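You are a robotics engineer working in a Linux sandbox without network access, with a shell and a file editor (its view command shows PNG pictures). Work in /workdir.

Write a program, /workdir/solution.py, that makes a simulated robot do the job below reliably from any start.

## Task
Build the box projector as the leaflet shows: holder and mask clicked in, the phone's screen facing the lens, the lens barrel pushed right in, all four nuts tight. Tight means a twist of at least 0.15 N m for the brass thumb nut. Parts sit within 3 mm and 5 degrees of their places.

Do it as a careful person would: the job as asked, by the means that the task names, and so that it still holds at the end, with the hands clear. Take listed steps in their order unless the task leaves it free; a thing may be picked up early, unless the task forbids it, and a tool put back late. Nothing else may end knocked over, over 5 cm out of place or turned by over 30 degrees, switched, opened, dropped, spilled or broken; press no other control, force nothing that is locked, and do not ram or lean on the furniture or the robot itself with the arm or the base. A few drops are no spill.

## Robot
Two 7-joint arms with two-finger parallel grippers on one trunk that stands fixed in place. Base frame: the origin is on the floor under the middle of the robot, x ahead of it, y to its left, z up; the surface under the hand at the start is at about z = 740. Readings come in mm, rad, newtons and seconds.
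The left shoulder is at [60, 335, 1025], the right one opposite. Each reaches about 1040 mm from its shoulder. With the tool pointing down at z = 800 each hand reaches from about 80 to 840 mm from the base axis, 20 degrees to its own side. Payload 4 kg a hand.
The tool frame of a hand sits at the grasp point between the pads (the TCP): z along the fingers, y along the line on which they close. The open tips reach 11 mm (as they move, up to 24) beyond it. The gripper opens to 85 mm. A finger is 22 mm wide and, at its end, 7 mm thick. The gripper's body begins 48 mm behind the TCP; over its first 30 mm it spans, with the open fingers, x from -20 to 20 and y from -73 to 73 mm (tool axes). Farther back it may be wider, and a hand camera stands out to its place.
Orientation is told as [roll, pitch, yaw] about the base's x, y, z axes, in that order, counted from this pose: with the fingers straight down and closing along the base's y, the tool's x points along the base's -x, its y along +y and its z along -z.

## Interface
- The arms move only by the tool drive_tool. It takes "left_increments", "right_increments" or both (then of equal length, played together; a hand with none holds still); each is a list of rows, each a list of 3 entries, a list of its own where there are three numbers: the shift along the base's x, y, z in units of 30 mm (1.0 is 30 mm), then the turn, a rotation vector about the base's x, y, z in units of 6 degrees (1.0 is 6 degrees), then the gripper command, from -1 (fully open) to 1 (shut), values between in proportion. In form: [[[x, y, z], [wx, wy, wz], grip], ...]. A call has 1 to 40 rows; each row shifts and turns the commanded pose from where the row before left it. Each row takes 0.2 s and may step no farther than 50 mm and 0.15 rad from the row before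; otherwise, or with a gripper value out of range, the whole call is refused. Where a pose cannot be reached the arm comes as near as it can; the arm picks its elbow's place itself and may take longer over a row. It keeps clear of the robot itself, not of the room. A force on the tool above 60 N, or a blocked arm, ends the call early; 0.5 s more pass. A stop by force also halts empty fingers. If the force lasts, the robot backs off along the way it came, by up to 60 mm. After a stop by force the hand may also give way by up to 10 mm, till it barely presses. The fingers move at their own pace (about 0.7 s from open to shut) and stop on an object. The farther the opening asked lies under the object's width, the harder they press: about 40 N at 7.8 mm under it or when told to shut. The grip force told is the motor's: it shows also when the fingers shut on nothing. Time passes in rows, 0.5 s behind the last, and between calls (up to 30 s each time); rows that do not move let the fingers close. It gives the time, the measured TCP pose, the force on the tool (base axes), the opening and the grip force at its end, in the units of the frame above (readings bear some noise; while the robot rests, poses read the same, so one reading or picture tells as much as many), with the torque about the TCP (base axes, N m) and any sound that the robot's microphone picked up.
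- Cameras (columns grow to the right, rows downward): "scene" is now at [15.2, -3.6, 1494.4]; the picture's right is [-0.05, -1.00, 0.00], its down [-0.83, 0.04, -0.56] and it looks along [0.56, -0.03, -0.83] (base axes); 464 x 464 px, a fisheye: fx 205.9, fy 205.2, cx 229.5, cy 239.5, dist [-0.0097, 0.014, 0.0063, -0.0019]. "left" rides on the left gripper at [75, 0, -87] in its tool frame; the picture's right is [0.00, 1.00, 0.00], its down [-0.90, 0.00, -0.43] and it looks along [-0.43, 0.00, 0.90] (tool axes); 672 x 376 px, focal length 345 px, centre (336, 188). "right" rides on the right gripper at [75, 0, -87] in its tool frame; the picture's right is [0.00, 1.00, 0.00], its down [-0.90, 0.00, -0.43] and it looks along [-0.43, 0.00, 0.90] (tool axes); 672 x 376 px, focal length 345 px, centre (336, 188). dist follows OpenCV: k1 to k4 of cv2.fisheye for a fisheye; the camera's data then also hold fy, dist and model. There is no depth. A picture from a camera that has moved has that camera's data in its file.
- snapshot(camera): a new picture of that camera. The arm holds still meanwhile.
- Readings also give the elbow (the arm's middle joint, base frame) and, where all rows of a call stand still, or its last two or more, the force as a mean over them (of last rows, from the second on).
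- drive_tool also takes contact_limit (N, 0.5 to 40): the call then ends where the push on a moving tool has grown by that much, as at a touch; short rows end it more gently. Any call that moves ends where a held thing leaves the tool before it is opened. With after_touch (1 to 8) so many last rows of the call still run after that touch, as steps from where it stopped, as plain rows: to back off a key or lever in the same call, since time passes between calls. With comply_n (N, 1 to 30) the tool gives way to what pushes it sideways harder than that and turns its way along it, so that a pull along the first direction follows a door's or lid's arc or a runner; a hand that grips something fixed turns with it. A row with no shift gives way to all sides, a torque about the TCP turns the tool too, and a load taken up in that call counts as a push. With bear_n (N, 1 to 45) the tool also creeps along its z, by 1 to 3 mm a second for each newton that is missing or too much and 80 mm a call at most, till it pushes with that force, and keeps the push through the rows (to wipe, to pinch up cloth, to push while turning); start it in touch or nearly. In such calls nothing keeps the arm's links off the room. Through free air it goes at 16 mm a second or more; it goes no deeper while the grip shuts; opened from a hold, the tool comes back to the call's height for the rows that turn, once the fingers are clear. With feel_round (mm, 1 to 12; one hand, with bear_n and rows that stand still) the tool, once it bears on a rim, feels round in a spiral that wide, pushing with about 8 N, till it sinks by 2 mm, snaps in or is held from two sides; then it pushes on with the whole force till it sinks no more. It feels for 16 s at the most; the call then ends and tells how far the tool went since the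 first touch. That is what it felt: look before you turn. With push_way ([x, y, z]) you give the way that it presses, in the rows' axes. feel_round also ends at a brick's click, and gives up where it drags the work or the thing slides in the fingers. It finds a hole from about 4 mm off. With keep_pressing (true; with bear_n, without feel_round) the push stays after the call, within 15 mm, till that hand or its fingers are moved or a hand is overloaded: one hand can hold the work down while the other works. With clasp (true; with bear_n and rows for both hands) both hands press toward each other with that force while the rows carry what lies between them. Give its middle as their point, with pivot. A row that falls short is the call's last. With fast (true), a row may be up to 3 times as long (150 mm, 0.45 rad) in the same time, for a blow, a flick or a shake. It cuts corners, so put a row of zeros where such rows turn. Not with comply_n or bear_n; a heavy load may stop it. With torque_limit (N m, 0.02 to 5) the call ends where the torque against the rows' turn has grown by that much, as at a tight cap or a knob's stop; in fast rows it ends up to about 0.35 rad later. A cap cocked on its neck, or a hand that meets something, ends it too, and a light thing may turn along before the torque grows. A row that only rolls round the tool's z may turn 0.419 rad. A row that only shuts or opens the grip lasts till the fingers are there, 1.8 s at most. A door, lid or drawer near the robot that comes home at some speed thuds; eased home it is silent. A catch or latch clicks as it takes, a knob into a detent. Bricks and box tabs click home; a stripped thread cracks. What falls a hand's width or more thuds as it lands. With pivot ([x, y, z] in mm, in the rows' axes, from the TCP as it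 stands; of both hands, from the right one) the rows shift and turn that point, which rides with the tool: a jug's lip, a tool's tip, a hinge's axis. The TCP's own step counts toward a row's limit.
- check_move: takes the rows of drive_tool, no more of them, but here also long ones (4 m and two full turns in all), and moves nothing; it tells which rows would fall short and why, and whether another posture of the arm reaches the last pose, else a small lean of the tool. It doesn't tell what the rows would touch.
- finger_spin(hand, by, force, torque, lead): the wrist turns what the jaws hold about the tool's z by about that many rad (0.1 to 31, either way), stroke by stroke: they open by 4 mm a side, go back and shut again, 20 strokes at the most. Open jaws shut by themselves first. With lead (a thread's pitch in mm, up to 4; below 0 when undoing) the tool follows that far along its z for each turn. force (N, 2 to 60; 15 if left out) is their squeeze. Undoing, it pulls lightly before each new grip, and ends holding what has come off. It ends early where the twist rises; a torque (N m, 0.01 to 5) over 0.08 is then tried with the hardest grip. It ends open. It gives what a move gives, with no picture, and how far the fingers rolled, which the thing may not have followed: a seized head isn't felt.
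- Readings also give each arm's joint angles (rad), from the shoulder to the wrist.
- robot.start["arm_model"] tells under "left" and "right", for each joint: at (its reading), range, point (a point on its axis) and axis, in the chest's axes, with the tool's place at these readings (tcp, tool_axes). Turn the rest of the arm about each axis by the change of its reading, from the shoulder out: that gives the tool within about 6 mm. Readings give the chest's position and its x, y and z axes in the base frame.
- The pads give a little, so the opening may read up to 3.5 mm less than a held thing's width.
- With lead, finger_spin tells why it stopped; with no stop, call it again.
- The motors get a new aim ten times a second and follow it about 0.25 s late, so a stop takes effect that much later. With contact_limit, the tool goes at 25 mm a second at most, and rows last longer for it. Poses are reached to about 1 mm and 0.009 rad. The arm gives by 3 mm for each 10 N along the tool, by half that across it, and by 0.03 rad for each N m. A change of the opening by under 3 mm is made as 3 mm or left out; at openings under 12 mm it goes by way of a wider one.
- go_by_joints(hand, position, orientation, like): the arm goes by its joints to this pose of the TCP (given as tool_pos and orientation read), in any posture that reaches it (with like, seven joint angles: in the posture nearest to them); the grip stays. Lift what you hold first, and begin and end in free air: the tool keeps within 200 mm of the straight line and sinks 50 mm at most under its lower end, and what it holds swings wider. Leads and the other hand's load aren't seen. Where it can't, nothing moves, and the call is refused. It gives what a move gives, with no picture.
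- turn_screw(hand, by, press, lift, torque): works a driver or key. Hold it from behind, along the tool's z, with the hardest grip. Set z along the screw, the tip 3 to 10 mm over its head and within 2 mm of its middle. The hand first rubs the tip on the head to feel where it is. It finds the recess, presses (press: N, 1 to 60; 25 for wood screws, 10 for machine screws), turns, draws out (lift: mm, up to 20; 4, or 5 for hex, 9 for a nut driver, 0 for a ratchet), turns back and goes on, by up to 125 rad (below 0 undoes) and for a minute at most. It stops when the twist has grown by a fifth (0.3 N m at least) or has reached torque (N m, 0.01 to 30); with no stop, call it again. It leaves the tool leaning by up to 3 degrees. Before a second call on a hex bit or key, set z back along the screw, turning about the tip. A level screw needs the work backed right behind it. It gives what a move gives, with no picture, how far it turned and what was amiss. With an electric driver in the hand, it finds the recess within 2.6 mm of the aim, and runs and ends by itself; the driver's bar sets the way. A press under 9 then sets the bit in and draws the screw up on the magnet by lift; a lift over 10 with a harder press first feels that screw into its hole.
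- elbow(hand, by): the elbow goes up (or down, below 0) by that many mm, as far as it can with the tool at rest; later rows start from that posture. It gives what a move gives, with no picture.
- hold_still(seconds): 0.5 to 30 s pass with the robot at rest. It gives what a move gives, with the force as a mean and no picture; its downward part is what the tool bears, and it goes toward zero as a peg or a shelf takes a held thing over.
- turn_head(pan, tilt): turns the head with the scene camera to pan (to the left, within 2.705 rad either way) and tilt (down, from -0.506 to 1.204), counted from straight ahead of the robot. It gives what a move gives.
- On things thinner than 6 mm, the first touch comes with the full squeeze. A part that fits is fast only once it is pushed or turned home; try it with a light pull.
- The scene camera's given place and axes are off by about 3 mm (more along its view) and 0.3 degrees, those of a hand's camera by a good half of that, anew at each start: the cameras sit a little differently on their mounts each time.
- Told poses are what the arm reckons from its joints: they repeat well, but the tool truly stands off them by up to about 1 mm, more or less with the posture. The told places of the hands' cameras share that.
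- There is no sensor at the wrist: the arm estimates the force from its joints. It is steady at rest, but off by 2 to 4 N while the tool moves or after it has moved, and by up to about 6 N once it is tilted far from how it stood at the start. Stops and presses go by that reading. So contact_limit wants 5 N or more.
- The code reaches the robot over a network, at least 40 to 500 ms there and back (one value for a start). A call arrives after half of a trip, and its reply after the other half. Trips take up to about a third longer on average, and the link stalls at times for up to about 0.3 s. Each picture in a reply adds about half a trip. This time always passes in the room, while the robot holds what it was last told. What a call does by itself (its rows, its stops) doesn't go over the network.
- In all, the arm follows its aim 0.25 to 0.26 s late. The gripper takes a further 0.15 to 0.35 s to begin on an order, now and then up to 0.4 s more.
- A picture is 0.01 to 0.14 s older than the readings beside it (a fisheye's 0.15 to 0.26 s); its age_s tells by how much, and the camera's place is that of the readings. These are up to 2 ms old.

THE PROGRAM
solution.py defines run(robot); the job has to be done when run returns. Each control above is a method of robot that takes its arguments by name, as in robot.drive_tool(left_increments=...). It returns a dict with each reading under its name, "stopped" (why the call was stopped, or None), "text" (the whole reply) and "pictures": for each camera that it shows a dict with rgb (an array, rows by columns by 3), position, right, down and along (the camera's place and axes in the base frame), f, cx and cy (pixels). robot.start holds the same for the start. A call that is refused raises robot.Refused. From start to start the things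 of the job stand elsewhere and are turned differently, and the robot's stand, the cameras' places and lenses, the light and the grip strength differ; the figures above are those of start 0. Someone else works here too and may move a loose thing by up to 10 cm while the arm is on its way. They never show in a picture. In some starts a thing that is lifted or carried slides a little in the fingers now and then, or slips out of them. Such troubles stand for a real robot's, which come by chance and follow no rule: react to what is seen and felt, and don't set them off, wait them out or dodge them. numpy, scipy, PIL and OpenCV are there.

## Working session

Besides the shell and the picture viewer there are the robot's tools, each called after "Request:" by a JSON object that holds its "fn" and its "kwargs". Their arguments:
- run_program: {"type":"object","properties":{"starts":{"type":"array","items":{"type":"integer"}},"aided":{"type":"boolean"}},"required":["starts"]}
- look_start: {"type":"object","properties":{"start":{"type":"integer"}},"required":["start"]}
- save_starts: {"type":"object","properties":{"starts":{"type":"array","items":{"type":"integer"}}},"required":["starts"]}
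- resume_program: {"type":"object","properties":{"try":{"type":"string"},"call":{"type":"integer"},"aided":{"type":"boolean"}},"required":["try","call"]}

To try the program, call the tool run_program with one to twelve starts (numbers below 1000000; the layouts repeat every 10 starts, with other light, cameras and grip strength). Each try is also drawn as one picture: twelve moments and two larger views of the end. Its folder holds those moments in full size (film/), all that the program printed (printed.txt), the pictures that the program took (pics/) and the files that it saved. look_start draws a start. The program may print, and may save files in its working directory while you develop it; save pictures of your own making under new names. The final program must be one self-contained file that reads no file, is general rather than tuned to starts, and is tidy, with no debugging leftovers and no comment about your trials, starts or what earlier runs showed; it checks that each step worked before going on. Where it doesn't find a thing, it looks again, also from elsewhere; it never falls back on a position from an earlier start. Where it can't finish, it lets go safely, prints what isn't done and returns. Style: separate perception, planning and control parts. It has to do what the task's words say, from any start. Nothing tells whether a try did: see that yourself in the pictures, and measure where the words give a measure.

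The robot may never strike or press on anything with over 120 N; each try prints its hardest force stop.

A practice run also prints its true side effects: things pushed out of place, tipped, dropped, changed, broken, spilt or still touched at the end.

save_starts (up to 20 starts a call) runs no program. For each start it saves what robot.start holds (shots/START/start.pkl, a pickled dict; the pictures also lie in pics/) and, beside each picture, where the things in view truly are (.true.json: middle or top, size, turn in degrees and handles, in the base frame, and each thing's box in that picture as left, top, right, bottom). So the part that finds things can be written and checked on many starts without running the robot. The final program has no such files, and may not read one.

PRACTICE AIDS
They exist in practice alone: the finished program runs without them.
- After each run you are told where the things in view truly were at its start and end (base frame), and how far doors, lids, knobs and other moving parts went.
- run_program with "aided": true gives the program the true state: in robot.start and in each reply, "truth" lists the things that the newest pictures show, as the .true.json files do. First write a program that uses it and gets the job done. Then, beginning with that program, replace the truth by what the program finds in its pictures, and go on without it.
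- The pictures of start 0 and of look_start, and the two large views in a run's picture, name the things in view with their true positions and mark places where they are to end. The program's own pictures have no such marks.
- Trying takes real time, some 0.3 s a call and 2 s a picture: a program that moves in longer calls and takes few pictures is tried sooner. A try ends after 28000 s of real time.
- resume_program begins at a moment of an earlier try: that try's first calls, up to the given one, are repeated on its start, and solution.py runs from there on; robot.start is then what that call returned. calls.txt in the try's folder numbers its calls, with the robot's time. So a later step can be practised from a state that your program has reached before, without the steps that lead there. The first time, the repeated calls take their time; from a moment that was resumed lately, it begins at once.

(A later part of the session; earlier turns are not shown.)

```bash
cd /workdir/dev; cat s3_perception.py
```

```text
# ======================================================================================
# Perception
# ======================================================================================

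USUAL_WOOD = np.array([200.0, 172.0, 142.0])

# Tests on the logarithms of red over green, blue over green and brightness, each against the base plate's wood.
COLOURS = {
    "teal": lambda red, blue, light: (red < -0.35) & (blue < 0.45),
    "blue": lambda red, blue, light: blue > 0.55,
    "red": lambda red, blue, light: (red > 0.35) & (blue > -0.15),
    "brass": lambda red, blue, light: blue < -0.25,
    "brown": lambda red, blue, light: (red > np.where(light < -1.1, -0.03, 0.05)) & (red < 0.35) & (blue > -0.2),
    "grey": lambda red, blue, light: (np.abs(red + 0.15) < 0.12) & (blue < 0.5),
    "pale": lambda red, blue, light: (np.abs(red + 0.15) < 0.12) & (light > -1.1),
    "black": lambda red, blue, light: (red < 0) & (light < -0.6),
    "dark": lambda red, blue, light: light < -1.0,
}


class View:
    """A picture of a hand's camera. tool: where the hand was; mount: where the camera sits on it."""

    def __init__(self, picture, tool, mount, opening, wood=USUAL_WOOD):
        self.rgb = np.asarray(picture["rgb"], np.uint8)
        self.focal = picture["f"]
        self.centre = np.array([picture["cx"], picture["cy"]]) - 0.5
        self.size = np.array(self.rgb.shape[1::-1])
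        self.tool, self.mount, self.opening, self.wood = tool, mount, opening, wood
        self.blocked = []
        self.smooth = cv2.GaussianBlur(np.sqrt(self.rgb.astype(np.float32) * 255 + 400), (0, 0), 0.7)

    @property
    def camera(self):
        return self.tool @ self.mount

    @property
    def eye(self):
        return self.camera[:3, 3]

    def colours(self):
        logs = np.log((cv2.GaussianBlur(self.rgb.astype(np.float32), (0, 0), 0.8) + 3) / (self.wood + 3))
        tones = logs[..., 0] - logs[..., 1], logs[..., 2] - logs[..., 1], logs.mean(2)
        masks = {name: test(*tones) for name, test in COLOURS.items()}
        masks["brass"] |= (self.rgb[..., :2].min(2) > 250) & (self.rgb[..., 2] < 245)
        return masks

    def edge_maps(self):
        """How clearly an edge runs across each of twelve directions, at each pixel: in full, half and quarter size."""
        slopes = [cv2.Sobel(self.smooth, cv2.CV_32F, *order, scale=1 / 8) for order in ((1, 0), (0, 1))]
        xx, xy, yy = ((slopes[i] * slopes[j]).sum(2) for i, j in ((0, 0), (0, 1), (1, 1)))
        maps = []
        for angle in np.arange(12) * np.pi / 12:
            cos, sin = math.cos(angle), math.sin(angle)
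            across = np.maximum(xx * cos ** 2 + 2 * xy * cos * sin + yy * sin ** 2, 0)
            clear = np.sqrt(across) - 1.5 * np.sqrt(np.maximum(xx + yy - across, 0))
            maps.append(cv2.dilate(np.clip(28 * clear - 28, 0, 255).astype(np.uint8), np.ones((3, 3), np.uint8)))
        sizes = [np.array([cv2.GaussianBlur(m, (0, 0), 0.8) for m in maps])]
        for _ in range(2):
            sizes.append(np.array([cv2.pyrDown(cv2.dilate(m, np.ones((4, 4), np.uint8))) for m in sizes[-1]]))
        return sizes

    def project(self, points, camera=None):
        local = apply(inverse(self.camera if camera is None else camera), points)
        return self.centre + self.focal * local[..., :2] / np.maximum(local[..., 2:], 1.0)

    def rays(self, pixels):
        flat = (np.asarray(pixels, float) - self.centre) / self.focal
        return np.concatenate([flat, np.ones_like(flat[..., :1])], -1) @ self.camera[:3, :3].T

    def on_level(self, pixels, height):
        rays = self.rays(pixels)
        return self.eye + rays * (height - self.eye[2]) / np.minimum(rays[..., 2:], -0.05)

    def inside(self, pixels, border=4):
        return ((pixels > border) & (pixels < self.size - 1 - border)).all(-1)

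    def shows(self, points, screens=()):
        seen = self.inside(self.project(points))
        for solid in (Solid(finger_boxes(round(self.opening)), self.tool), *self.blocked, *screens):
            if seen.any():
                seen[seen] = ~solid.hides(points[seen], self.eye, -1.0)
        return seen

    def at(self, image, points):
        pixels = np.clip(np.round(self.project(points)).astype(int), 0, self.size - 1)
        return image[pixels[..., 1], pixels[..., 0]]

    def sample(self, image, pixels):
        pixels = pixels.astype(np.float32)
        return cv2.remap(image, pixels[..., 0], pixels[..., 1], cv2.INTER_CUBIC, borderMode=cv2.BORDER_REPLICATE)


def camera_axes(picture):
    return Rotation.from_matrix(np.column_stack([picture["right"], picture["down"], picture["along"]])).as_matrix()


def visible_edges(shape, pose, view, screens=()):
    """The shape's edge points in the view: in its own frame, in the picture, and their normals there."""
    edges = shape.edges_from(apply(inverse(pose), view.eye))
    points = apply(pose, edges[:, :3])
    seen = view.shows(points, screens)
    seen[seen] = ~Solid(shape.boxes, pose).hides(points[seen], view.eye)
    edges, points = edges[seen], points[seen]
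    pixels = view.project(points)
    along = view.project(points + edges[:, 3:6] @ pose[:3, :3].T) - pixels
    return edges, pixels, unit(along)[:, ::-1] * (1, -1)


def find_edges(view, pixels, normals, polarity, span):
    """How far along its normal the best edge lies from each pixel, and how strong it is."""
    steps = np.arange(-span - 1, span + 1.01, 0.5)
    line = pixels[:, None] + steps[:, None] * normals[:, None]
    beside = normals[:, None, ::-1] * (1, -1)
    profile = sum(view.sample(view.smooth, line + k * beside) for k in (-1, 0, 1)) / 3
    slope = profile[:, 2:] - profile[:, :-2]
    steps = steps[1:-1]
    strength = np.linalg.norm(slope, axis=2)
    peak = (strength[:, 1:-1] >= strength[:, :-2]) & (strength[:, 1:-1] > strength[:, 2:])
    peak &= slope[:, 1:-1].sum(2) * polarity[:, None] >= 0
    merit = peak * np.sqrt(strength[:, 1:-1]) * np.exp(-0.5 * (steps[1:-1] / span) ** 2)
    best = merit.argmax(1) + 1
    rows = np.arange(len(pixels))
    left, top, right = (strength[rows, best + k] for k in (-1, 0, 1))
    fine = np.clip((left - right) / np.minimum(2 * (left - 2 * top + right), -1e-6), -0.5, 0.5)
    return steps[best] + 0.5 * fine, top * (merit.max(1) > 0)


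@dataclass
class Match:
    """Edge points of a model and the lines in a picture that they should lie on."""
    view: View
    points: np.ndarray
    targets: np.ndarray
    normals: np.ndarray
    weights: np.ndarray

    def errors(self, pose, camera=None):
        return ((self.view.project(apply(pose, self.points), camera) - self.targets) * self.normals).sum(1)


def match_edges(shape, pose, view, span, screens=()):
    edges, pixels, normals = visible_edges(shape, pose, view, screens)
    if len(edges) == 0:
        return Match(view, edges[:, :3], pixels, normals, np.zeros(0))
    offset, strength = find_edges(view, pixels, normals, edges[:, 6], span)
    weights = np.clip((strength - 3.0) / 8.0, 0, 1)
    return Match(view, edges[:, :3], pixels + offset[:, None] * normals, normals, weights)


def solve(errors, weights, spread, start, scale, worth_at_most=60):
    """Robust least squares with a zero-mean prior. Returns the values and their covariance."""
    values = start.copy()
    base = errors(values)
    jacobian = np.column_stack([(errors(values + 0.01 * e) - base) / 0.01 for e in np.eye(len(values))])
    prior = np.diag(1 / np.asarray(spread, float) ** 2)
    worth = weights / (0.3 ** 2 * max(1.0, weights.sum() / worth_at_most))
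    for _ in range(5):
        now = base + jacobian @ (values - start)
        weighted = jacobian.T * (worth / (1 + (now / scale) ** 2) ** 2)
        normal = weighted @ jacobian + prior
        values = values - np.linalg.solve(normal, weighted @ now + prior @ values)
    return values, np.linalg.inv(normal)


@dataclass
class Fit:
    pose: np.ndarray
    quality: float
    count: int
    doubt: np.ndarray


def refine(shape, pose, views, spread, screens=(), axes=np.eye(3), spans=(5, 4, 3, 2, 2), start=None):
    """Fits the shape's edges to the pictures. spread: how far it may shift and turn along the axes."""
    change = np.zeros(6)
    if start is not None:
        change = (difference(start, pose).reshape(2, 3) @ axes).ravel()
    for span in spans:
        matches = [match_edges(shape, nudged(pose, change, axes), view, span, screens) for view in views]
        weights = np.concatenate([m.weights for m in matches])
        if weights.sum() < 6:
            return Fit(pose, 0.0, len(weights), np.asarray(spread, float))

        def errors(values):
            moved = nudged(pose, values, axes)
            return np.concatenate([m.errors(moved) for m in matches])

        change, covariance = solve(errors, weights, spread, change, 0.5 * span)
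    quality = float(np.mean(weights * (np.abs(errors(change)) < 0.9)))
    return Fit(nudged(pose, change, axes), quality, len(weights), np.sqrt(np.diag(covariance)))


def calibrate(views):
    """From views of the base plate: the camera's true mount, and the plate's pose in the views' frame."""
    fits = [refine(BASE, np.eye(4), [view], (6, 6, 6, 0.3, 0.3, 1), spans=(9, 6, 4, 3, 2, 2)) for view in views]
    matches = [match_edges(BASE, fit.pose, view, 2) for fit, view in zip(fits, views) if fit.quality > 0.5]
    if len(matches) < 3:
        raise Trouble("the base plate is not seen well enough")
    mount = views[0].mount

    def errors(values):
        camera, plate = mount @ nudged(np.eye(4), values[:6]), nudged(np.eye(4), values[6:12])
        return np.concatenate([m.errors(shifted(plate, shift), m.view.tool @ camera)
                               for m, shift in zip(matches, values[12:].reshape(-1, 3))])

    spread = np.r_[1.5, 1.5, 2, 0.2, 0.2, 0.2, 9, 9, 9, 0.03, 0.03, 2, np.full(3 * len(matches), 0.35)]
    weights = np.concatenate([m.weights for m in matches])
    values = np.zeros(len(spread))
    for scale in (20, 3, 1):
        values, _ = solve(errors, weights, spread, values, scale, 400)
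    return mount @ nudged(np.eye(4), values[:6]), nudged(np.eye(4), values[6:12])


def search(shape, poses, views, ways, reach, screens=(), step=1.0, count=3):
    """Slides each pose along two ways, and returns those that fit the edges best, the best first."""
    steps = [np.arange(-(r // step), r // step + 1) * step for r in np.broadcast_to(reach, 2)]
    scores = np.zeros((len(poses), *map(len, steps)), np.float32)
    sketch = np.vstack([apply(pose, shape.edges[::12, :3]) for pose in poses[::1 + len(poses) // 8]])
    views = [view for view in views if view.shows(sketch).any()]
    nearby = [[solid for solid in screens if solid.hides(sketch, view.eye, -3.0).any()] for view in views]
    for score, pose in zip(scores, poses):
        total = 10
        for view, solids in zip(views, nearby):
            edges, pixels, normals = visible_edges(shape, pose, view, solids)
            thin = slice(None, None, 1 + len(edges) // 250)
            points, pixels, normals = apply(pose, edges[thin, :3]), pixels[thin], normals[thin]
            moves = [((view.project(points + way) - pixels)[:, None] * s[:, None]).astype(np.float32) for way, s in zip(ways, steps)]
            places = (pixels.astype(np.float32) + 0.5)[:, None, None] + moves[0][:, :, None] + moves[1][:, None]
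            places = np.clip(places.astype(int), 0, view.size - 1)
            bins = np.round(np.arctan2(normals[:, 1], normals[:, 0]) * 12 / np.pi).astype(int) % 12
            score += view.edge_maps[0][bins[:, None, None], places[..., 1], places[..., 0]].sum(0)
            total += len(points)
        score /= 255 * total
    peaks = np.argwhere(scores == ndimage.maximum_filter(scores, (3, 5, 5)))
    peaks = peaks[np.argsort(-scores[tuple(peaks.T)])[:count]]
    return [shifted(poses[k], steps[0][i] * ways[0] + steps[1][j] * ways[1]) for k, i, j in peaks]


def locate(shape, pose, views, spread, screens=(), axes=np.eye(3), reach=12.0, swing=(0,)):
    """Finds a shape near its pose: first shifted along the first two axes and swung about the third, then finely."""
    poses = [turned(pose, turn(axes[:, 2], angle)) for angle in swing]
    starts = [pose, *search(shape, poses, views, axes.T[:2], reach, screens)]
    fits = [refine(shape, start, views, spread, screens, axes, (3, 3, 2, 2)) for start in starts]
    return max(fits, key=lambda fit: fit.quality - min(0.012 * sum(apart(fit.pose, pose)), 0.1))


def colour_share(shape, pose, views, screens=()):
    """How much of the shape's painted surface that is in view has the right colour."""
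    right = total = 0.0
    for view, (colour, patches) in itertools.product(views, shape.paint.items()):
        points = apply(pose, patches[:, :3])
        facing = (patches[:, 3:] @ pose[:3, :3].T * unit(view.eye - points)).sum(1)
        points, facing = points[facing > 0.1], facing[facing > 0.1]
        facing = facing * (view.shows(points, screens) & ~Solid(shape.boxes, pose).hides(points, view.eye))
        right += facing @ view.at(view.colours[colour], points)
        total += facing.sum()
    return (right + 1) / (total + 2)


def wood_colour(views):
    """The colour of the bare base plate."""
    points = faces([box((-45, 0), 110, (-1, 0))])[:, :3]
    return np.median(np.vstack([view.at(view.rgb, points[view.shows(points)]) for view in views]), axis=0)


def find_base(view, height):
    """The pose of the base plate, whose top is at about that height, or None. It is known by its red arrow."""
    _, _, stats, centres = cv2.connectedComponentsWithStats(view.colours["red"].astype(np.uint8))
    best = Fit(None, 0.45, 0, None)
    for pixels, centre in zip(stats[1:, cv2.CC_STAT_AREA], centres[1:]):
        arrow = view.on_level(centre, height)
        if 150 < pixels * (np.linalg.norm(arrow - view.eye) / view.focal) ** 2 < 800:
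            poses = [pose_of(arrow, turn(Z, yaw)) @ pose_of((-60, 0, 0)) for yaw in range(0, 360, 2)]
            for start in search(BASE, poses, [view], (X, Y), 6, step=1.5):
                fit = refine(BASE, start, [view], (8, 8, 8, 0.3, 0.3, 2), spans=(7, 5, 3, 2, 2))
                if fit.quality > best.quality and fit.count > 150:
                    best = fit
    return best.pose


def sunk(corners):
    """How far the lowest of the corners lies under the floor."""
    return (floor_at(corners) - corners[..., 2]).max(-1)


def judged(kind, fit, views, screens):
    """The fit with its quality lowered where the colours are wrong, little of the part is seen, or it cannot lie so."""
    share = colour_share(kind.shape, fit.pose, views, screens)
    possible = np.clip(1.2 - sunk(apply(fit.pose, kind.shape.corners)) / 10, 0.75, 1)
    return dataclasses.replace(fit, quality=fit.quality * min(share / 0.7, 1) * min(fit.count / 50, 1) * possible)


def laid_flat(shape, pose):
    """The pose without its lean, on the floor."""
    upmost = np.abs(pose[2, :3]).argmax()
< truncated lines 301-308 >
...(kind, refine(kind.shape, pose, views, (2, 0.1, 0.1, 0.05, 0.7, 0.7), screens, pose[:3, :3]), views, screens)
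    return judged(kind, refine(kind.shape, pose, views, (3, 3, 0.4, 0.3, 0.3, 5), screens, spans=(4, 3, 2, 2)), views, screens)


def settle(kind, pose, views, screens):
    """The fit of a part near the pose. It is taken to lie flat unless the pictures speak against it."""
    free = judged(kind, refine(kind.shape, pose, views, (3, 3, 3, 6, 6, 6), screens, spans=(4, 3, 2, 2)), views, screens)
    fits = [dataclasses.replace(free, quality=0.88 * free.quality)]
    level = laid_flat(kind.shape, free.pose)
    if apart(level, free.pose)[0] < 5 and apart(level, free.pose)[1] < 15:
        fits.append(keep_level(kind, level, views, screens))
    return max(fits, key=lambda fit: fit.quality)


def swing_step(shape, axis):
    """The turn about an axis of the part that moves its outline by a few millimetres."""
    return min(math.degrees(3.5 / np.linalg.norm(np.cross(shape.corners, axis), axis=1).max()), 8)


def find_again(kind, pose, views, screens):
    """The best fit of a part that may lie a little beside its known pose."""
    fits = [keep_level(kind, pose, views, screens)]
    if fits[0].quality < 0.7 and not kind.racked(pose):
        swings = (0,) if apart(kind.nearest_alike(turned(pose, turn(Z, 30)), pose), pose)[1] < 10 else range(-3, 4)
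        poses = [turned(pose, turn(Z, k * swing_step(kind.shape, pose[2, :3]))) for k in swings]
        fits += [keep_level(kind, start, views, screens) for start in search(kind.shape, poses, views, (X, Y), 12, screens)]
    return max(fits, key=lambda fit: fit.quality + 0.05 * (fit is fits[0]))


def find_seated(kind, pose, views, screens):
    """The fit of a part that should sit at the pose. It is taken to do so unless the pictures speak against it."""
    fits = [refine(kind.shape, pose, views, np.full(6, 0.4), screens, spans=(3, 2, 2)),
            locate(kind.shape, pose, views, np.full(6, 2.0), screens, reach=6)]
    return max(fits, key=lambda fit: fit.quality + 0.12 * (fit is fits[0]))


def between_pads(hold, planned):
    """The hold without those changes from the planned one that flat pads do not allow."""
    slip = difference(inverse(hold) @ planned, np.eye(4))
    return planned @ inverse(nudged(np.eye(4), slip * (1, 0, 1, 0, 1, 0)))


def find_in_hand(kind, pose, tool, views, screens):
    """The fit of a held part, which may have slid and swung between the pads."""
    axes, fits = tool[:3, [2, 0, 1]], []
    step = min(math.degrees(3.0 / np.linalg.norm(kind.shape.corners, axis=1).max()), 8)
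    for reach, swing in ((8, 4), (24, 40)):
        angles = np.arange(-math.ceil(swing / step), math.ceil(swing / step) + 1) * step
        fits.append(locate(kind.shape, pose, views, (3, 3, 0.6, 0.3, 0.3, 3), screens, axes, reach, angles))
        if fits[-1].quality > 0.66:
            break
    return max(fits, key=lambda fit: fit.quality + 0.05 * (fit is fits[0]))


class Aspects:
    """What a shape shows toward each of many directions: some points of its edges and of its paint, and how much of each."""

    DIRECTIONS, EDGES, PATCHES = 300, 40, 24

    def __init__(self, shape):
        height = 1 - (2 * np.arange(self.DIRECTIONS) + 1) / self.DIRECTIONS
        angle = np.arange(self.DIRECTIONS) * np.pi * (3 - math.sqrt(5))
        self.directions = np.c_[np.sqrt(1 - height ** 2) * np.cos(angle), np.sqrt(1 - height ** 2) * np.sin(angle), height]
        solid = Solid(shape.boxes, np.eye(4))
        patches = np.vstack([np.c_[points, np.full(len(points), k)] for k, points in enumerate(shape.paint.values())])
        points, paints, amounts = [], [], []
        for direction in self.directions:
            eye = 350 * direction
            edges = shape.edges_from(eye)
            lengths = np.linalg.norm(np.cross(edges[:, 3:6], direction), axis=1) * ~solid.hides(edges[:, :3], eye)
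            areas = np.maximum(patches[:, 3:6] @ direction, 0) * ~solid.hides(patches[:, :3], eye)
            edges, painted = edges[self.draw(lengths, self.EDGES)], patches[self.draw(areas, self.PATCHES)]
            points.append(np.vstack([edges[:, :3], painted[:, :3], edges[:, :3] + edges[:, 3:6]]))
            paints.append(painted[:, 6])
            amounts.append((lengths.sum(), areas.sum()))
        self.points, self.paints, self.amounts = np.float32(points), np.int32(paints), amounts / np.max(amounts, axis=0)

    @staticmethod
    def draw(weights, count):
        total = np.cumsum(weights)
        return np.searchsorted(total, (np.arange(count) + 0.5) / count * total[-1])


aspects_of = functools.cache(Aspects)


class Evidence:
    """What a view says for and against a part. Its colour counts only where the known things behind it lack that colour."""

    def __init__(self, view, shape, ground, things):
        self.view, self.aspects = view, aspects_of(shape)
        width, height = view.size // 4
        rays = view.rays(np.indices((width, height)).T.reshape(-1, 2) * 4 + 1.5)
        things = [Solid(finger_boxes(round(view.opening)), view.tool), *things]
        depths = np.array([solid.entries(view.eye, rays) + 6 for solid in ground] + [solid.entries(view.eye, rays, -2) for solid in things])
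        self.depth = depths.min(0).reshape(height, width)
        behind = np.where(self.depth.ravel() < np.inf, depths.argmin(0), len(depths))
        odds = []
        for colour in shape.paint:
            mask = view.colours[colour].astype(np.float32)
            usual = np.bincount(behind, mask[1::4, 1::4].ravel()) / np.maximum(np.bincount(behind), 1)
            usual = cv2.resize(np.clip(usual, 0.1, 0.85)[behind].reshape(height, width), mask.shape[::-1])
            odds.append(np.float32(mask * np.log(0.85 / usual) + (1 - mask) * np.log(0.15 / (1 - usual))) / 2)
        self.odds = [np.array(odds)]
        for _ in range(2):
            self.odds.append(np.array([cv2.pyrDown(image) for image in self.odds[-1]]))

    def pixels(self, points):
        """For points in the camera's frame: their columns and rows, and whether they are in plain sight."""
        view = self.view
        places = (np.float32(view.centre + 0.5) + np.float32(view.focal) * points[..., :2] / np.maximum(points[..., 2:], 1))
        columns, rows = (np.clip(places[..., k], 0, view.size[k] - 1).astype(np.int32) for k in (0, 1))
        inside = (columns > 0) & (rows > 0) & (columns < view.size[0] - 1) & (rows < view.size[1] - 1)
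        return places, columns, rows, inside & (points[..., 2] < self.depth[rows >> 2, columns >> 2])

    def colour_at(self, points):
        _, columns, rows, seen = self.pixels(apply(inverse(self.view.camera), points))
        return self.odds[1][:, rows >> 1, columns >> 1].max(0) * seen, seen

    def support(self, poses, coarse):
        """How much the picture, shrunk by half so many times, speaks for each of the poses."""
        aspects, support = self.aspects, np.zeros(len(poses))
        near = self.view.inside(self.view.project(poses[:, :3, 3]), -30)
        local = np.float32(inverse(self.view.camera) @ poses[near])
        axes, places = local[:, :3, :3], local[:, None, :3, 3]
        facing = ((places @ axes)[:, 0] @ aspects.directions.T).argmin(1)
        places, columns, rows, seen = self.pixels(aspects.points[facing] @ axes.swapaxes(1, 2) + places)
        edge, patch = slice(aspects.EDGES), slice(aspects.EDGES, aspects.EDGES + aspects.PATCHES)
        line = places[:, -aspects.EDGES:] - places[:, edge]
        bins = np.round(np.arctan2(-line[..., 0], line[..., 1]) * (12 / np.pi)).astype(np.int32) % 12
        edges = self.view.edge_maps[coarse][bins, rows[:, edge] >> coarse, columns[:, edge] >> coarse] / np.float32(255)
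        colours = self.odds[coarse][aspects.paints[facing], rows[:, patch] >> coarse, columns[:, patch] >> coarse]
        means = np.c_[((edges - 0.3) * seen[:, edge]).mean(1), (colours * seen[:, patch]).mean(1)]
        support[near] = (means * aspects.amounts[facing]) @ (1.5, 1.0)
        return support


def first_guesses(shape, evidence, screens, area, random):
    """Poses in all attitudes, on the floor or on top of things, most of them where the pictures show the part's colour."""
    cells = np.mgrid[area[0, 0]:area[1, 0]:6, area[0, 1]:area[1, 1]:6, 0:1].reshape(3, -1).T
    above = 1e4 * Z
    tops = np.max([above[2] * (1 - solid.entries(above, cells - above)) for solid in screens] + [floor_at(cells)], axis=0)
    weights = np.zeros(len(cells))
    for height in (5, 20, 40):
        odds, seen = np.sum([view.colour_at(cells + (tops + height)[:, None] * Z) for view in evidence], axis=0)
        weights = np.maximum(weights, (np.maximum(odds / (seen + 0.5) + 0.2, 0.03) * (seen > 0)) ** 2)
    count = int(np.clip(40 * weights.sum(), 5000, 20000))
    picks = random.choice(len(cells), count, p=(weights + 1e-9) / (weights + 1e-9).sum())
    angles = random.integers(4, size=(count, 2)) * 90.0
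    angles[np.arange(count), random.integers(2, size=count)] += random.uniform(-45, 45, count) * (random.random(count) < 0.5)
    poses = np.tile(np.eye(4), (count, 1, 1))
    poses[:, :3, :3] = Rotation.from_euler("xyz", np.c_[angles, random.uniform(0, 360, count)], degrees=True).as_matrix()
    poses[:, :2, 3] = cells[picks, :2] + random.uniform(-3, 3, (count, 2))
    poses[:, 2, 3] = np.where(random.random(count) < 0.3, tops[picks], floor_at(cells[picks])) - (poses[:, 2, :3] @ shape.corners.T).min(1)
    return poses


def best_of_each_place(poses, scores, count, each):
    """The indices of the best poses, but of no more than so many from one place."""
    kept, places = [], collections.Counter()
    for k in np.argsort(-scores)[:40 * count]:
        place = tuple(poses[k, :2, 3] // 30)
        places[place] += 1
        if places[place] <= each:
            kept.append(k)
    return kept[:count]


def jostled(shape, poses, step, random):
    """The poses after random moves that shift the shape's outline by about a step."""
    radii = [np.linalg.norm(np.cross(shape.corners, axis), axis=1).max() for axis in np.eye(3)]
    moves = random.normal(0, step, (len(poses), 6)) * (random.random((len(poses), 6)) < 0.45)
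    poses = poses.copy()
    poses[:, :3, 3] += moves[:, :3]
    poses[:, :3, :3] = poses[:, :3, :3] @ Rotation.from_rotvec(moves[:, 3:] / radii).as_matrix()
    poses[:, 2, 3] += np.maximum(sunk(shape.corners @ poses[:, :3, :3].swapaxes(1, 2) + poses[:, None, :3, 3]) - 2, 0)
    return poses


def climb(shape, poses, evidence, random):
    """Improves the poses by ever smaller random moves, and keeps ever fewer of them. Returns the good ones, the best first."""
    for coarse, step, count in ((2, 12, 240), (2, 7, 160), (1, 5, 120), (1, 3, 80), (0, 2, 50), (0, 1, 30)):
        scores = sum(view.support(poses, coarse) for view in evidence)
        kept = best_of_each_place(poses, scores, count, 2 + count // 12)
        poses, scores = poses[kept], scores[kept]
        for _ in range(5):
            tries = jostled(shape, np.repeat(poses, 8, axis=0), step, random)
            results = sum(view.support(tries, coarse) for view in evidence).reshape(-1, 8)
            better = results.max(1) > scores
            poses[better] = tries[np.arange(len(poses)) * 8 + results.argmax(1)][better]
            scores = np.maximum(scores, results.max(1))
    note("  climbed", [(poses[k, :3, 3].round().tolist(), round(scores[k], 2)) for k in best_of_each_place(poses, scores, 5, 1)])  #DEV
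    return [poses[k] for k in np.argsort(-scores) if scores[k] > 0.55 * scores.max()]


def lookalikes(shape, pose):
    """The poses in which the part would fill much the same room and show the same colours, but another way round."""
    middle, size = next(iter(shape.paint.values()))[:, :3].mean(0), np.ptp(shape.corners, axis=0)
    turns = [axes for axes in Rotation.create_group("O").as_matrix() if np.allclose(np.abs(axes) @ size, size, rtol=0.25)]
    return [pose @ pose_of(middle - axes @ middle, axes) for axes in turns]


def polish(kind, fit, views, screens, random):
    """Tries poses around a fit that does not convince."""
    for _ in range(20):
        if not 0.3 < fit.quality < 0.7:
            break
        start = jostled(kind.shape, fit.pose[None], 5, random)[0]
        fit = max(fit, settle(kind, start, views, screens), key=lambda fit: fit.quality)
    return fit


def detect(kind, wanted, views, ground, things, area, hints, random):
    """The poses of up to so many parts of a kind, other than the things that are known: at the hints, or anywhere in the area."""
    shape, found = kind.shape, []
    size = np.ptp(shape.corners, axis=0).max()

    def differs(pose, others, shift, angle=360):
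        gaps = (apart(kind.nearest_alike(pose, other), other) for other in others)
        return all(gap[0] > shift or gap[1] > angle for gap in gaps)

    def is_free(pose):
        rivals = [solid.pose for solid in (*things, *found) if solid.extent.max() < 0.7 * size]
        return differs(pose, rivals, 10) and all(Solid(shape.boxes, pose).gap(other, np.eye(4)[None]) > -3 for other in found)

    def candidates(screens):
        evidence = [Evidence(view, shape, ground, [*things, *found]) for view in views]
        tried, level = [], []
        for pose in climb(shape, first_guesses(shape, evidence, screens, area, random), evidence, random):
            if len(tried) < 3 + 4 * wanted and is_free(pose):
                for variant in lookalikes(shape, pose) if differs(pose, tried, 20) else [pose]:
                    flat = laid_flat(shape, variant)
                    tried += [variant] if differs(variant, tried, 4, 12) else []
                    level += [flat] if differs(flat, level, 10, 20) and not differs(flat, [variant], 15, 30) else []
        return [settle(kind, pose, views, screens) for pose in tried] + [find_again(kind, pose, views, screens) for pose in level]

    fits = [fit(kind, pose, views, ground + things) for pose in hints for fit in (keep_level, settle)]
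    levels = [0.62, 0.52, 0.4]
    while levels and len(found) < wanted:
        screens, best = [*ground, *things, *found], []
        fits += candidates(screens)
        note("  fits", [(f.pose[:3, 3].round().tolist(), round(f.quality, 2)) for f in sorted(fits, key=lambda fit: -fit.quality)[:8]])  #DEV
        for fit in sorted(fits, key=lambda fit: -fit.quality):
            if len(best) + len(found) < wanted and is_free(fit.pose) and differs(fit.pose, [other.pose for other in best], 19):
                best.append(polish(kind, fit, views, screens, random))
        fits += best
        good = [fit for fit in best if fit.quality > levels[0] and is_free(fit.pose)]
        levels = levels if good else levels[1:]
        for fit in good:
            if is_free(fit.pose):
                note("detected", kind.name, fit.pose[:3, 3], fit.pose[2, :3], "q %.2f" % fit.quality, fit.count)  #DEV
                found.append(Solid(shape.boxes, fit.pose))
    return [solid.pose for solid in found]
```

```bash
cd /workdir/dev; cat t_v.py; sed -n 1,80p common.py; sed -n 296,312p s3_perception.py; ./lg 018 120 473 483 | grep look
```

```text
import sys; from common import *
run=sys.argv[1]; ns=[int(a) for a in sys.argv[2:]]
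sheet([bgr(load(run,'v%03d'%n)) for n in ns],'v.png',2)
for n in ns[:1]:
    for t in load(run,'v%03d'%n)['truth'] or []: print(t['name'],t['centre'],t['yaw'],t['tilt'])
import pickle,os
note=lambda *a:None
for _f in ['s1_geometry.py','s2_kit.py','s3_perception.py','s4_planning.py','s5_control.py','s6_job.py']:
    if os.path.exists('/workdir/dev/'+_f): exec(compile(open('/workdir/dev/'+_f).read(),_f,'exec'))
from v import load,sheet,rect,bgr
np.set_printoptions(precision=2,suppress=True,linewidth=200)
BASES={0:(560,55),1:(610,155),2:(560,-45),3:(610,105),4:(560,55),5:(610,155),6:(610,5),7:(610,55),8:(610,155),9:(560,5)}
def trueB(s): return pose_of((*BASES[s%10],761),turn(Z,-90))
def camera_pose(p): return pose_of(p['position'],camera_axes(p))
def on_tool(s,side):
    d=pickle.load(open(f'/workdir/shots/{s}/start.pkl','rb'))
    tool=pose_of(d[side+'_tool_pos'],Rotation.from_euler('xyz',d[side+'_orientation']).as_matrix()@TOOL_DOWN)
    return inverse(tool)@camera_pose(d['pictures'][side])
ME=pickle.load(open('/workdir/dev/me.pkl','rb'))
def vw(s,n,run='007_start%d',side=None):
    p=load(run%s if '%' in run else run,n); side=side or p.get('side','left')
    ot=on_tool(s,side); v=View(p,inverse(trueB(s))@camera_pose(p)@inverse(ot),ot@ME[s,side[0].upper()],p.get('opening',85)); v.truth=p.get('truth'); return v
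def draw(shape,pose,view,screens=(),s=2,im=None,col=(0,255,0)):
    if im is None: im=cv2.resize(view.rgb[...,::-1],None,fx=s,fy=s,interpolation=cv2.INTER_CUBIC)
    e,px,n=visible_edges(shape,pose,view,screens)
    for u in px: cv2.circle(im,(int(round((u[0]+.5)*s-.5)),int(round((u[1]+.5)*s-.5))),0 if s<2 else 1,col,-1)
    return im
def zoom(shape,pose,view,w=440,h=330,screens=()):
    e,px,n=visible_edges(shape,pose,view,screens)
    lo,hi=px.min(0)-8,px.max(0)+8; s=min(w/(hi-lo)[0],h/(hi-lo)[1],6); c=(lo+hi)/2
    M=np.array([[s,0,w/2-s*c[0]],[0,s,h/2-s*c[1]]]); im=cv2.warpAffine(view.rgb[...,::-1].copy(),M,(w,h),flags=cv2.INTER_CUBIC)
    for u in px@M[:,:2].T+M[:,2]: cv2.circle(im,(int(round(u[0])),int(round(u[1]))),1,(0,255,0),-1)
    return im
def kin(s,side):
    d=pickle.load(open(f'/workdir/shots/{s}/start.pkl','rb'))
    tool=pose_of(d[side+'_tool_pos'],Rotation.from_euler('xyz',d[side+'_orientation']).as_matrix()@TOOL_DOWN)
    k=Kinematics(d['arm_model'][side],pose_of(d['chest position'],np.array(d['chest axes']).T),tool); k.side=side; k.frame=trueB(s); return k
def true_parts(s):
    """approximate poses in B from the saved truth"""
    tr={}
    for n in ['Ls0','Ls1','Ls2','Ls3','Lc0']:
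        for t in load('007_start%d'%s,n)['truth']: tr[(t['name'],tuple(t['centre']))]=t
    out=[]; iB=inverse(trueB(s))
    for (n,c),t in tr.items():
        k=POST if 'post' in n else NUT if 'nut' in n else LID if 'lid' in n else HOLDER if 'holder' in n else None
        if k is None: continue
        R=turn(Z,t['yaw'])
        if k is POST and t['tilt']==90: R=R@turn(X,90)
        if k is HOLDER and t['tilt']==90: R=R@turn(Y,90)
        out.append((k,iB@pose_of(c,R)))
    if s==0: out.append((NUT,iB@pose_of((690,233,756))))
    if s==8: out.append((NUT,iB@pose_of((708,323,756))))
    for k in (PHONE,MASK,BLUE,RED,LENS,BARREL): out+=[(k,r) for r in k.racks]
    return out
def describe(t):
    z=t[:3,2]; return 'tilt %3.0f camup %4.1f camdir %4.0f'%(np.degrees(np.arccos(-z[2].clip(-1,1))),t[2,0],np.degrees(np.arctan2(t[1,0],t[0,0])))
def lv(run,n):
    p=load(run,'v%03d'%n); v=View(p,p['tool'],p['mount'],p['opening'],p.get('wood',USUAL_WOOD)); v.truth=p['truth']; v.frame=p['frame']; v.side=p['side']; return v


def laid_flat(shape, pose):
    """The pose without its lean, on the floor."""
    upmost = np.abs(pose[2, :3]).argmax()
    axes = Rotation.align_vectors([Z], [pose[:3, upmost] * np.sign(pose[2, upmost])])[0].as_matrix() @ pose[:3, :3]
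    return pose_of((*pose[:2, 3], floor_at(pose[:3, 3]) - (shape.corners @ axes[2]).min()), axes)


def keep_level(kind, pose, views, screens):
    """The fit of a part that keeps the height and lean of the pose, or stands in its rack."""
    if kind.racked(pose):
        return judged(kind, refine(kind.shape, pose, views, (2, 0.1, 0.1, 0.05, 0.7, 0.7), screens, pose[:3, :3]), views, screens)
    return judged(kind, refine(kind.shape, pose, views, (3, 3, 0.4, 0.3, 0.3, 5), screens, spans=(4, 3, 2, 2)), views, screens)


def settle(kind, pose, views, screens):
[473 1092 1111 153] . look l v136
[479 1112 1122 154] . look r v137
[482 1118 1125 154] . look r v138
```

```bash
cd /workdir/dev; cat s2_kit.py
```

```text
# ======================================================================================
# The kit: its parts, and their places in the frame of the base plate
# (origin in the middle of its top, x along the arrow, z up)
# ======================================================================================

class Shape:
    """Boxes for bulk, patches of colour, and edges to look for: point, direction, brighter side (0: either)."""

    def __init__(self, boxes, paint, edges=None, drums=()):
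        self.boxes = np.array(boxes)
        self.corners = corners_of(boxes)
        self.paint = paint
        self.edges = edges if edges is not None else lit(sharp_edges(boxes))
        self.drums = drums

    def edges_from(self, eye):
        """The fixed edges and the flanks of the drums (axis, diameter, middle, length) as the eye sees them."""
        edges = [self.edges]
        for axis, diameter, middle, length in self.drums:
            line = np.eye(3)[axis]
            toward = (eye - middle) * (1 - line)
            cos = diameter / 2 / max(np.linalg.norm(toward), 1e-6)
            steps = np.linspace(-0.4, 0.4, max(5, int(length / 2.5)))[:, None] * length * line
            for side in (-1, 1) if cos < 0.9 else ():
                out = cos * unit(toward) + side * math.sqrt(1 - cos ** 2) * np.cross(line, unit(toward))
                edges.append(np.c_[middle + diameter / 2 * out + steps, np.tile([*line, 0], (len(steps), 1))])
        return np.vstack(edges)


def lit(edges, inside=0):
    return np.c_[edges, np.full(len(edges), inside)]


def around(centre, width):
    return centre - width / 2, centre + width / 2


SIGNS = list(itertools.product((-1, 1), repeat=2))
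RODS = [(98.0 * a, 70.0 * b) for a, b in SIGNS]
ROD_TOP, BOARD_TOP, TABLE_TOP = 87.0, -12.0, -21.0
ARROW = [(40, -4), (62, -4), (62, -11), (78, 0), (62, 11), (62, 4), (40, 4)]
TABLE = box(1200, (-365, 600), (TABLE_TOP - 100, TABLE_TOP))
BOARD = box(900, (-100, 200), (TABLE_TOP, BOARD_TOP))
HALF_TURNS = [np.eye(3), turn(X, 180), turn(Y, 180), turn(Z, 180)]
END_FOR_END = [np.eye(3), turn(Z, 180)]


def base_shape():
    holes = [rectangle(around(x, 20.8), around(y, 20.8), 0) for x, y in RODS]
    holes += [rectangle(around(-62, 12), around(y, 12), 0, 2) for y in (-36, 36)]
    holes += [rectangle(around(12, 5.3), 56, 0), outline([(x, y, 0) for x, y in ARROW])]
    rods = [box(around(x, 6), around(y, 6), (0, ROD_TOP)) for x, y in RODS]
    edges = np.vstack([lit(rectangle(228, 172, 0, 4), 1), lit(np.vstack(holes), -1)])
    return Shape([box(228, 172, (BOARD_TOP, 0)), *rods], {"red": faces([box((42, 70), 6, (-1, 0))])}, edges)


def holder_shape():
    boxes = [box(26, 96, (-7.5, -1.5))]
    for side in (-1, 1):
        boxes += [box((side * 7.1, side * 13), 96, (-1.5, 15.5)), box(11.6, around(36 * side, 11.6), (-15.5, -7.5))]
    return Shape(boxes, {"teal": faces(boxes)})


def mask_shape():
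    boxes = [box(5, 120, (-32, -18)), box(5, 120, (28, 40)), box(5, 55.6, (-40, -32))]
    boxes += [box(5, (side * 41, side * 60), (-18, 28)) for side in (-1, 1)]
    return Shape(boxes, {"grey": faces(boxes)})


def post_shape():
    corners = [box((a * 3.8, a * 10), (b * 3.8, b * 10), 80) for a, b in SIGNS]
    edges = sharp_edges([*corners, box(11, 11, 80)], 2.0)
    flared = (np.abs(edges[:, 2]) < 39) & (np.abs(edges[:, :2]).min(1) < 9)
    bore = [rectangle(6.8, 6.8, z, 2.0) for z in (-40, 40)]
    return Shape([box(20, 20, 80)], {"brown": faces([box(20, 20, 80)])}, lit(np.vstack([edges[~flared], *bore])))


def rounded(length, height, radius, x):
    """The outline of a plate across x with round corners."""
    arc = [(math.cos(a), math.sin(a)) for a in np.radians([0, 45, 90])]
    return outline([(x, a * (length / 2 - radius * (1 - c)), b * (height / 2 - radius * (1 - s)))
                    for a, b in ((1, 1), (-1, 1), (-1, -1), (1, -1)) for c, s in arc[::a * b]], 3.0)


def plate_faces(width, length, height):
    patches = faces([box(width, length - 8, height - 8)])
    return patches[patches[:, 3] != 0]


def plate_shape(width, length, height, radius, paint, boxes=(), edges=()):
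    cuts = [(0, 2 * radius), (0.6 * radius, 0.6 * radius), (2 * radius, 0)]
    return Shape([box(width, length - dy, height - dz) for dy, dz in cuts] + list(boxes), paint,
                 np.vstack([*(lit(rounded(length, height, radius, x)) for x in around(0, width)), *edges]),
                 [(0, 2 * radius, (0, a * (length / 2 - radius), b * (height / 2 - radius)), width) for a, b in SIGNS])


def panel_shape(length, colour, boxes=(), edges=()):
    return plate_shape(4, length, 76, 3, {colour: plate_faces(4, length, 76)}, boxes, edges)


def lens_panel_shape():
    rims = [lit(circle((x, 0, 0), 61, 0)) for x in (-7, 7)]
    return panel_shape(128, "red", [b[:, ::-1] for b in disc_boxes(61, 14)], rims)


def phone_shape():
    sides, rim = plate_faces(8, 124, 58), faces([box(8, 124, 58)])
    paint = {"dark": sides[sides[:, 3] > 0], "pale": np.vstack([sides[sides[:, 3] < 0], rim[rim[:, 3] == 0]])}
    return plate_shape(8, 124, 58, 7, paint, edges=[lit(rounded(119.6, 53.6, 5, 4), -1)])


def barrel_shape():
    boxes = [b[:, ::-1] for b in disc_boxes(50, (-24, 10)) + disc_boxes(57, (10, 24))]
    rims = [circle((x, 0, 0), diameter, 0) for x, diameter in ((-24, 50), (10, 57), (24, 57), (24, 42))]
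    ring = circle((0, 0, 0), 50, 0)[::3, :3]
    tube = np.vstack([np.c_[ring + x * X, ring / 25] for x in np.linspace(-20, 6, 5)])
    front = np.c_[ring + 24 * X, np.tile(X, (len(ring), 1))]
    return Shape(boxes, {"black": tube, "grey": front}, lit(np.vstack(rims)), [(0, 50, (-7, 0, 0), 34), (0, 57, (17, 0, 0), 14)])


def lid_shape():
    rim = rectangle(224, 168, -8, 4)
    rim = rim[(np.abs(rim[:, 0]) < 106) | (np.abs(rim[:, 1]) < 78)]
    holes = [circle((x, y, -8), 7.5) for x, y in RODS]
    handle = box(60, 18, (-8, 12))
    return Shape([box(224, 168, (-12, -8)), handle], {"red": faces([handle])},
                 np.vstack([lit(rim, 1), lit(np.vstack(holes), -1), lit(sharp_edges([handle], 3.0))]))


def nut_shape():
    rims = [circle((0, 0, z), diameter) for z, diameter in ((7, 24.3), (-3.4, 24.3), (-7, 17.5), (7, 6.0), (-7, 6.0))]
    boxes = disc_boxes(24.6, (-4, 7)) + disc_boxes(16, 14)
    return Shape(boxes, {"brass": faces(boxes)}, lit(np.vstack(rims)), [(2, 24.6, (0, 0, 1.5), 11)])


@dataclass
class Grip:
    """The jaws close along an axis of the part, on a point; the tips reach one of the bites beyond it.
    edgewise: they take a plate by its thin edges."""
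    axis: int
    width: float
    point: tuple
    bites: tuple
    cost: float = 0.0
    edgewise: bool = False


@dataclass(eq=False)
class Kind:
    """A sort of part. rests: how it may be set down between two grasps, the most useful way first."""
    name: str
    shape: Shape
    symmetries: list
    grips: list
    count: int = 1
    racks: list = field(default_factory=list)
    rests: list = field(default_factory=list)

    def alike(self, pose):
        """The poses that are as good as this one."""
        return np.array([pose @ pose_of(axes=symmetry) for symmetry in self.symmetries])

    def nearest_alike(self, pose, reference):
        alike = self.alike(pose)
        return alike[(alike[:, :3, :3] * reference[:3, :3]).sum((1, 2)).argmax()]

    def racked(self, pose):
        return any(apart(pose, rack)[0] < 6 and abs(pose[:3, 0] @ rack[:3, 0]) > 0.995 for rack in self.racks)


def plate_grips(width, height, bite, offsets):
    return [Grip(0, width, (0, side * y, height), (bite,), (y / 25) ** 2) for y in offsets for side in (-1, 1)[:1 + (y > 0)]]


def edge_grips(width, bite, offsets, height=0):
    """For a plate that has fallen over."""
    return [Grip(2, width, (0, side * y, height), (bite + 4, bite), 8 + y / 25, True) for y in offsets for side in (-1, 1)[:1 + (y > 0)]]


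def in_rack(x, y, z, yaw=-90):
    return pose_of((x, y, z), turn(Z, yaw))


def spins(axis, step, flips=(np.eye(3),)):
    return [turn(axis, angle) @ flip for flip in flips for angle in range(0, 360, step)]


BASE = base_shape()
HOLDER = Kind("holder", holder_shape(), END_FOR_END,
              plate_grips(26, 8, 7, (0, 14, 28)) + [Grip(2, 23, (0, y, 4), (8, 5), 1) for y in (0, -12, 12)],
              rests=[np.eye(3), turn(X, 90)])
PHONE = Kind("phone", phone_shape(), HALF_TURNS[:2], plate_grips(8, 18, 9, (0, 15, 30, 45)) + edge_grips(58, 2.5, (0, 20, 38)),
             racks=[in_rack(105, 155, 17)])
MASK = Kind("mask", mask_shape(), END_FOR_END,
            plate_grips(5, 34, 9, (0, 15, 48)) + plate_grips(5, -26, 9, (0, 48)) + edge_grips(72, 1.2, (45,), 4) + edge_grips(80, 1.2, (0,)),
            racks=[in_rack(365, -68, 29)])
POST = Kind("post", post_shape(), spins(Z, 90, HALF_TURNS[:2]),
            [Grip(0, 20, (0, 0, z), bites, cost) for z, bites, cost in ((27, (10,), 0), (20, (7, 5), 0.5), (5, (7, 5), 1))],
            4, rests=[np.eye(3)])
BLUE = Kind("blue panel", panel_shape(184, "blue"), HALF_TURNS, plate_grips(4, 27, 10, (0, 20, 40, 80)) + edge_grips(76, 0.7, (0, 25, 50, 75)),
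            2, [in_rack(335, 132, 26), in_rack(335, 176, 26)])
RED = Kind("plain red panel", panel_shape(128, "red"), HALF_TURNS, plate_grips(4, 27, 10, (0, 15, 52)) + edge_grips(76, 0.7, (0, 25, 48)),
           racks=[in_rack(365, 86, 26)])
LENS = Kind("lens panel", lens_panel_shape(), HALF_TURNS, plate_grips(14, 27, 10, (0,)) + plate_grips(4, 27, 10, (50,)) + edge_grips(76, 1.5, (0, 25, 48)),
            racks=[in_rack(365, 15, 26)])
BARREL = Kind("lens barrel", barrel_shape(), spins(X, 30), [Grip(1, 57, (25, 0, 0), (7,)), Grip(1, 57, (17, 0, 0), (7,), 4), Grip(1, 50, (-12, 0, 0), (7,), 6)],
              racks=[in_rack(225, -49, 21)])
LID = Kind("lid", lid_shape(), END_FOR_END, [Grip(1, 18, (0, 0, 5), (7,))], rests=[np.eye(3)])
NUT = Kind("nut", nut_shape(), spins(Z, 15), [Grip(1, 24.5, (0, 0, 1), (4.5,)), Grip(1, 24.5, (0, 0, 1), (1,), 2)],
           4, rests=[np.eye(3), turn(X, 90)])
KINDS = [LID, HOLDER, PHONE, MASK, BLUE, LENS, RED, BARREL, NUT, POST]


@dataclass(eq=False)
class Seat:
    """A place for a part. It goes in against `way` over the last `depth` mm, and is pushed home with `force`.
    The last `snap` mm end in a click, the last `thread` mm are screwed, a `pocket` has to be felt for.
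    tilt: how far the tool may lean meanwhile."""
    kind: Kind
    pose: np.ndarray
    depth: float = 0.0
    force: float = 0.0
    way: np.ndarray = field(default_factory=Z.copy)
    tilt: float = 80.0
    snap: float = 0.0
    thread: float = 0.0
    pocket: bool = False

    def height_of(self, pose):
        """How far a part is from home along the way in; infinite if it is off that way."""
        offset = (pose - self.pose)[:3, 3]
        return offset @ self.way if np.linalg.norm(np.cross(offset, self.way)) < 6 and offset @ self.way > -5 else np.inf

    def holds(self, pose):
        """Whether a part is on its way in, the right way round."""
        return self.height_of(pose) < self.depth + self.thread / 2 and apart(self.kind.nearest_alike(self.pose, pose), pose)[1] < 12


def leaflet_steps():
    """The seats, in the leaflet's order."""
    corners = [(98, 70), (-98, 70), (98, -70), (-98, -70)]
    return [Seat(HOLDER, pose_of((-62, 0, 7.3)), 8, 24, tilt=31, snap=7),
            Seat(PHONE, pose_of((-62, 0, 35.5)), 17, 10),
            Seat(MASK, pose_of((12, 0, 32)), 8, 24, tilt=31, snap=1),
            *(Seat(POST, pose_of((x, y, 37)), 90, 10, tilt=31, pocket=True) for x, y in corners),
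            *(Seat(BLUE, pose_of((0, y, 38), turn(Z, 90)), 77, 10) for y in (70, -70)),
            Seat(LENS, pose_of((98, 0, 38)), 77, 10),
            Seat(RED, pose_of((-98, 0, 38)), 77, 10),
            Seat(BARREL, pose_of((95, 0, 38)), 34, 7, X),
            Seat(LID, pose_of((0, 0, 89)), 10, 10, tilt=31),
            *(Seat(NUT, pose_of((x, y, 88)), 6, 6, tilt=1, thread=5) for x, y in corners)]


def freeing_steps(kind, pose):
    """The first moves that could take a part away from where it is, the best first."""
    for seat in leaflet_steps():
        if seat.kind is kind and seat.holds(pose):
            return [(seat.depth + 14 - seat.height_of(pose)) * seat.way]
    return [24 * Z] + [24 * Z + 12 * side for side in (X, -X, Y, -Y) if not kind.racked(pose)]


def fixtures():
    """The table, the parts board with its racks, and the leaflet."""
    racks = [box((-123, -27), around(150, 26), (BOARD_TOP, -3.5)), box(around(365, 100), around(-68, 22), (BOARD_TOP, -3.5)),
             box(around(105, 136), around(155, 25), (BOARD_TOP, 7)), box(around(225, 44), around(-47, 42), (BOARD_TOP, 2))]
    racks += [box(around(-244 - 56 * k, 32), around(-60, 32), (BOARD_TOP, -4)) for k in range(4)]
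    for x, y, half in ((335, 132, 87), (335, 176, 87), (365, 86, 59), (365, 15, 59)):
        racks += [box(around(x + side * half, 21), around(y, 21), (BOARD_TOP, 4)) for side in (-1, 1)]
    racks += [box((a * 90, a * 122), (b * 62, b * 94), (BOARD_TOP, -4)) for a, b in SIGNS]
    leaflet = Solid([box(424, (0, 30), (-8, 298))], pose_of((-8, 217, -11), turn(X, -29.5)))
    return [*(Solid(boxes, np.eye(4)) for boxes in ([TABLE], [BOARD], racks)), leaflet]


def floor_at(points):
    """The height of the table, the board or the base plate under the points."""
    def over(corners):
        return ((points[..., :2] > corners[0, :2]) & (points[..., :2] < corners[1, :2])).all(-1)

    return np.where(over(BASE.boxes[0]), 0.0, np.where(over(BOARD), BOARD_TOP, TABLE_TOP))
```

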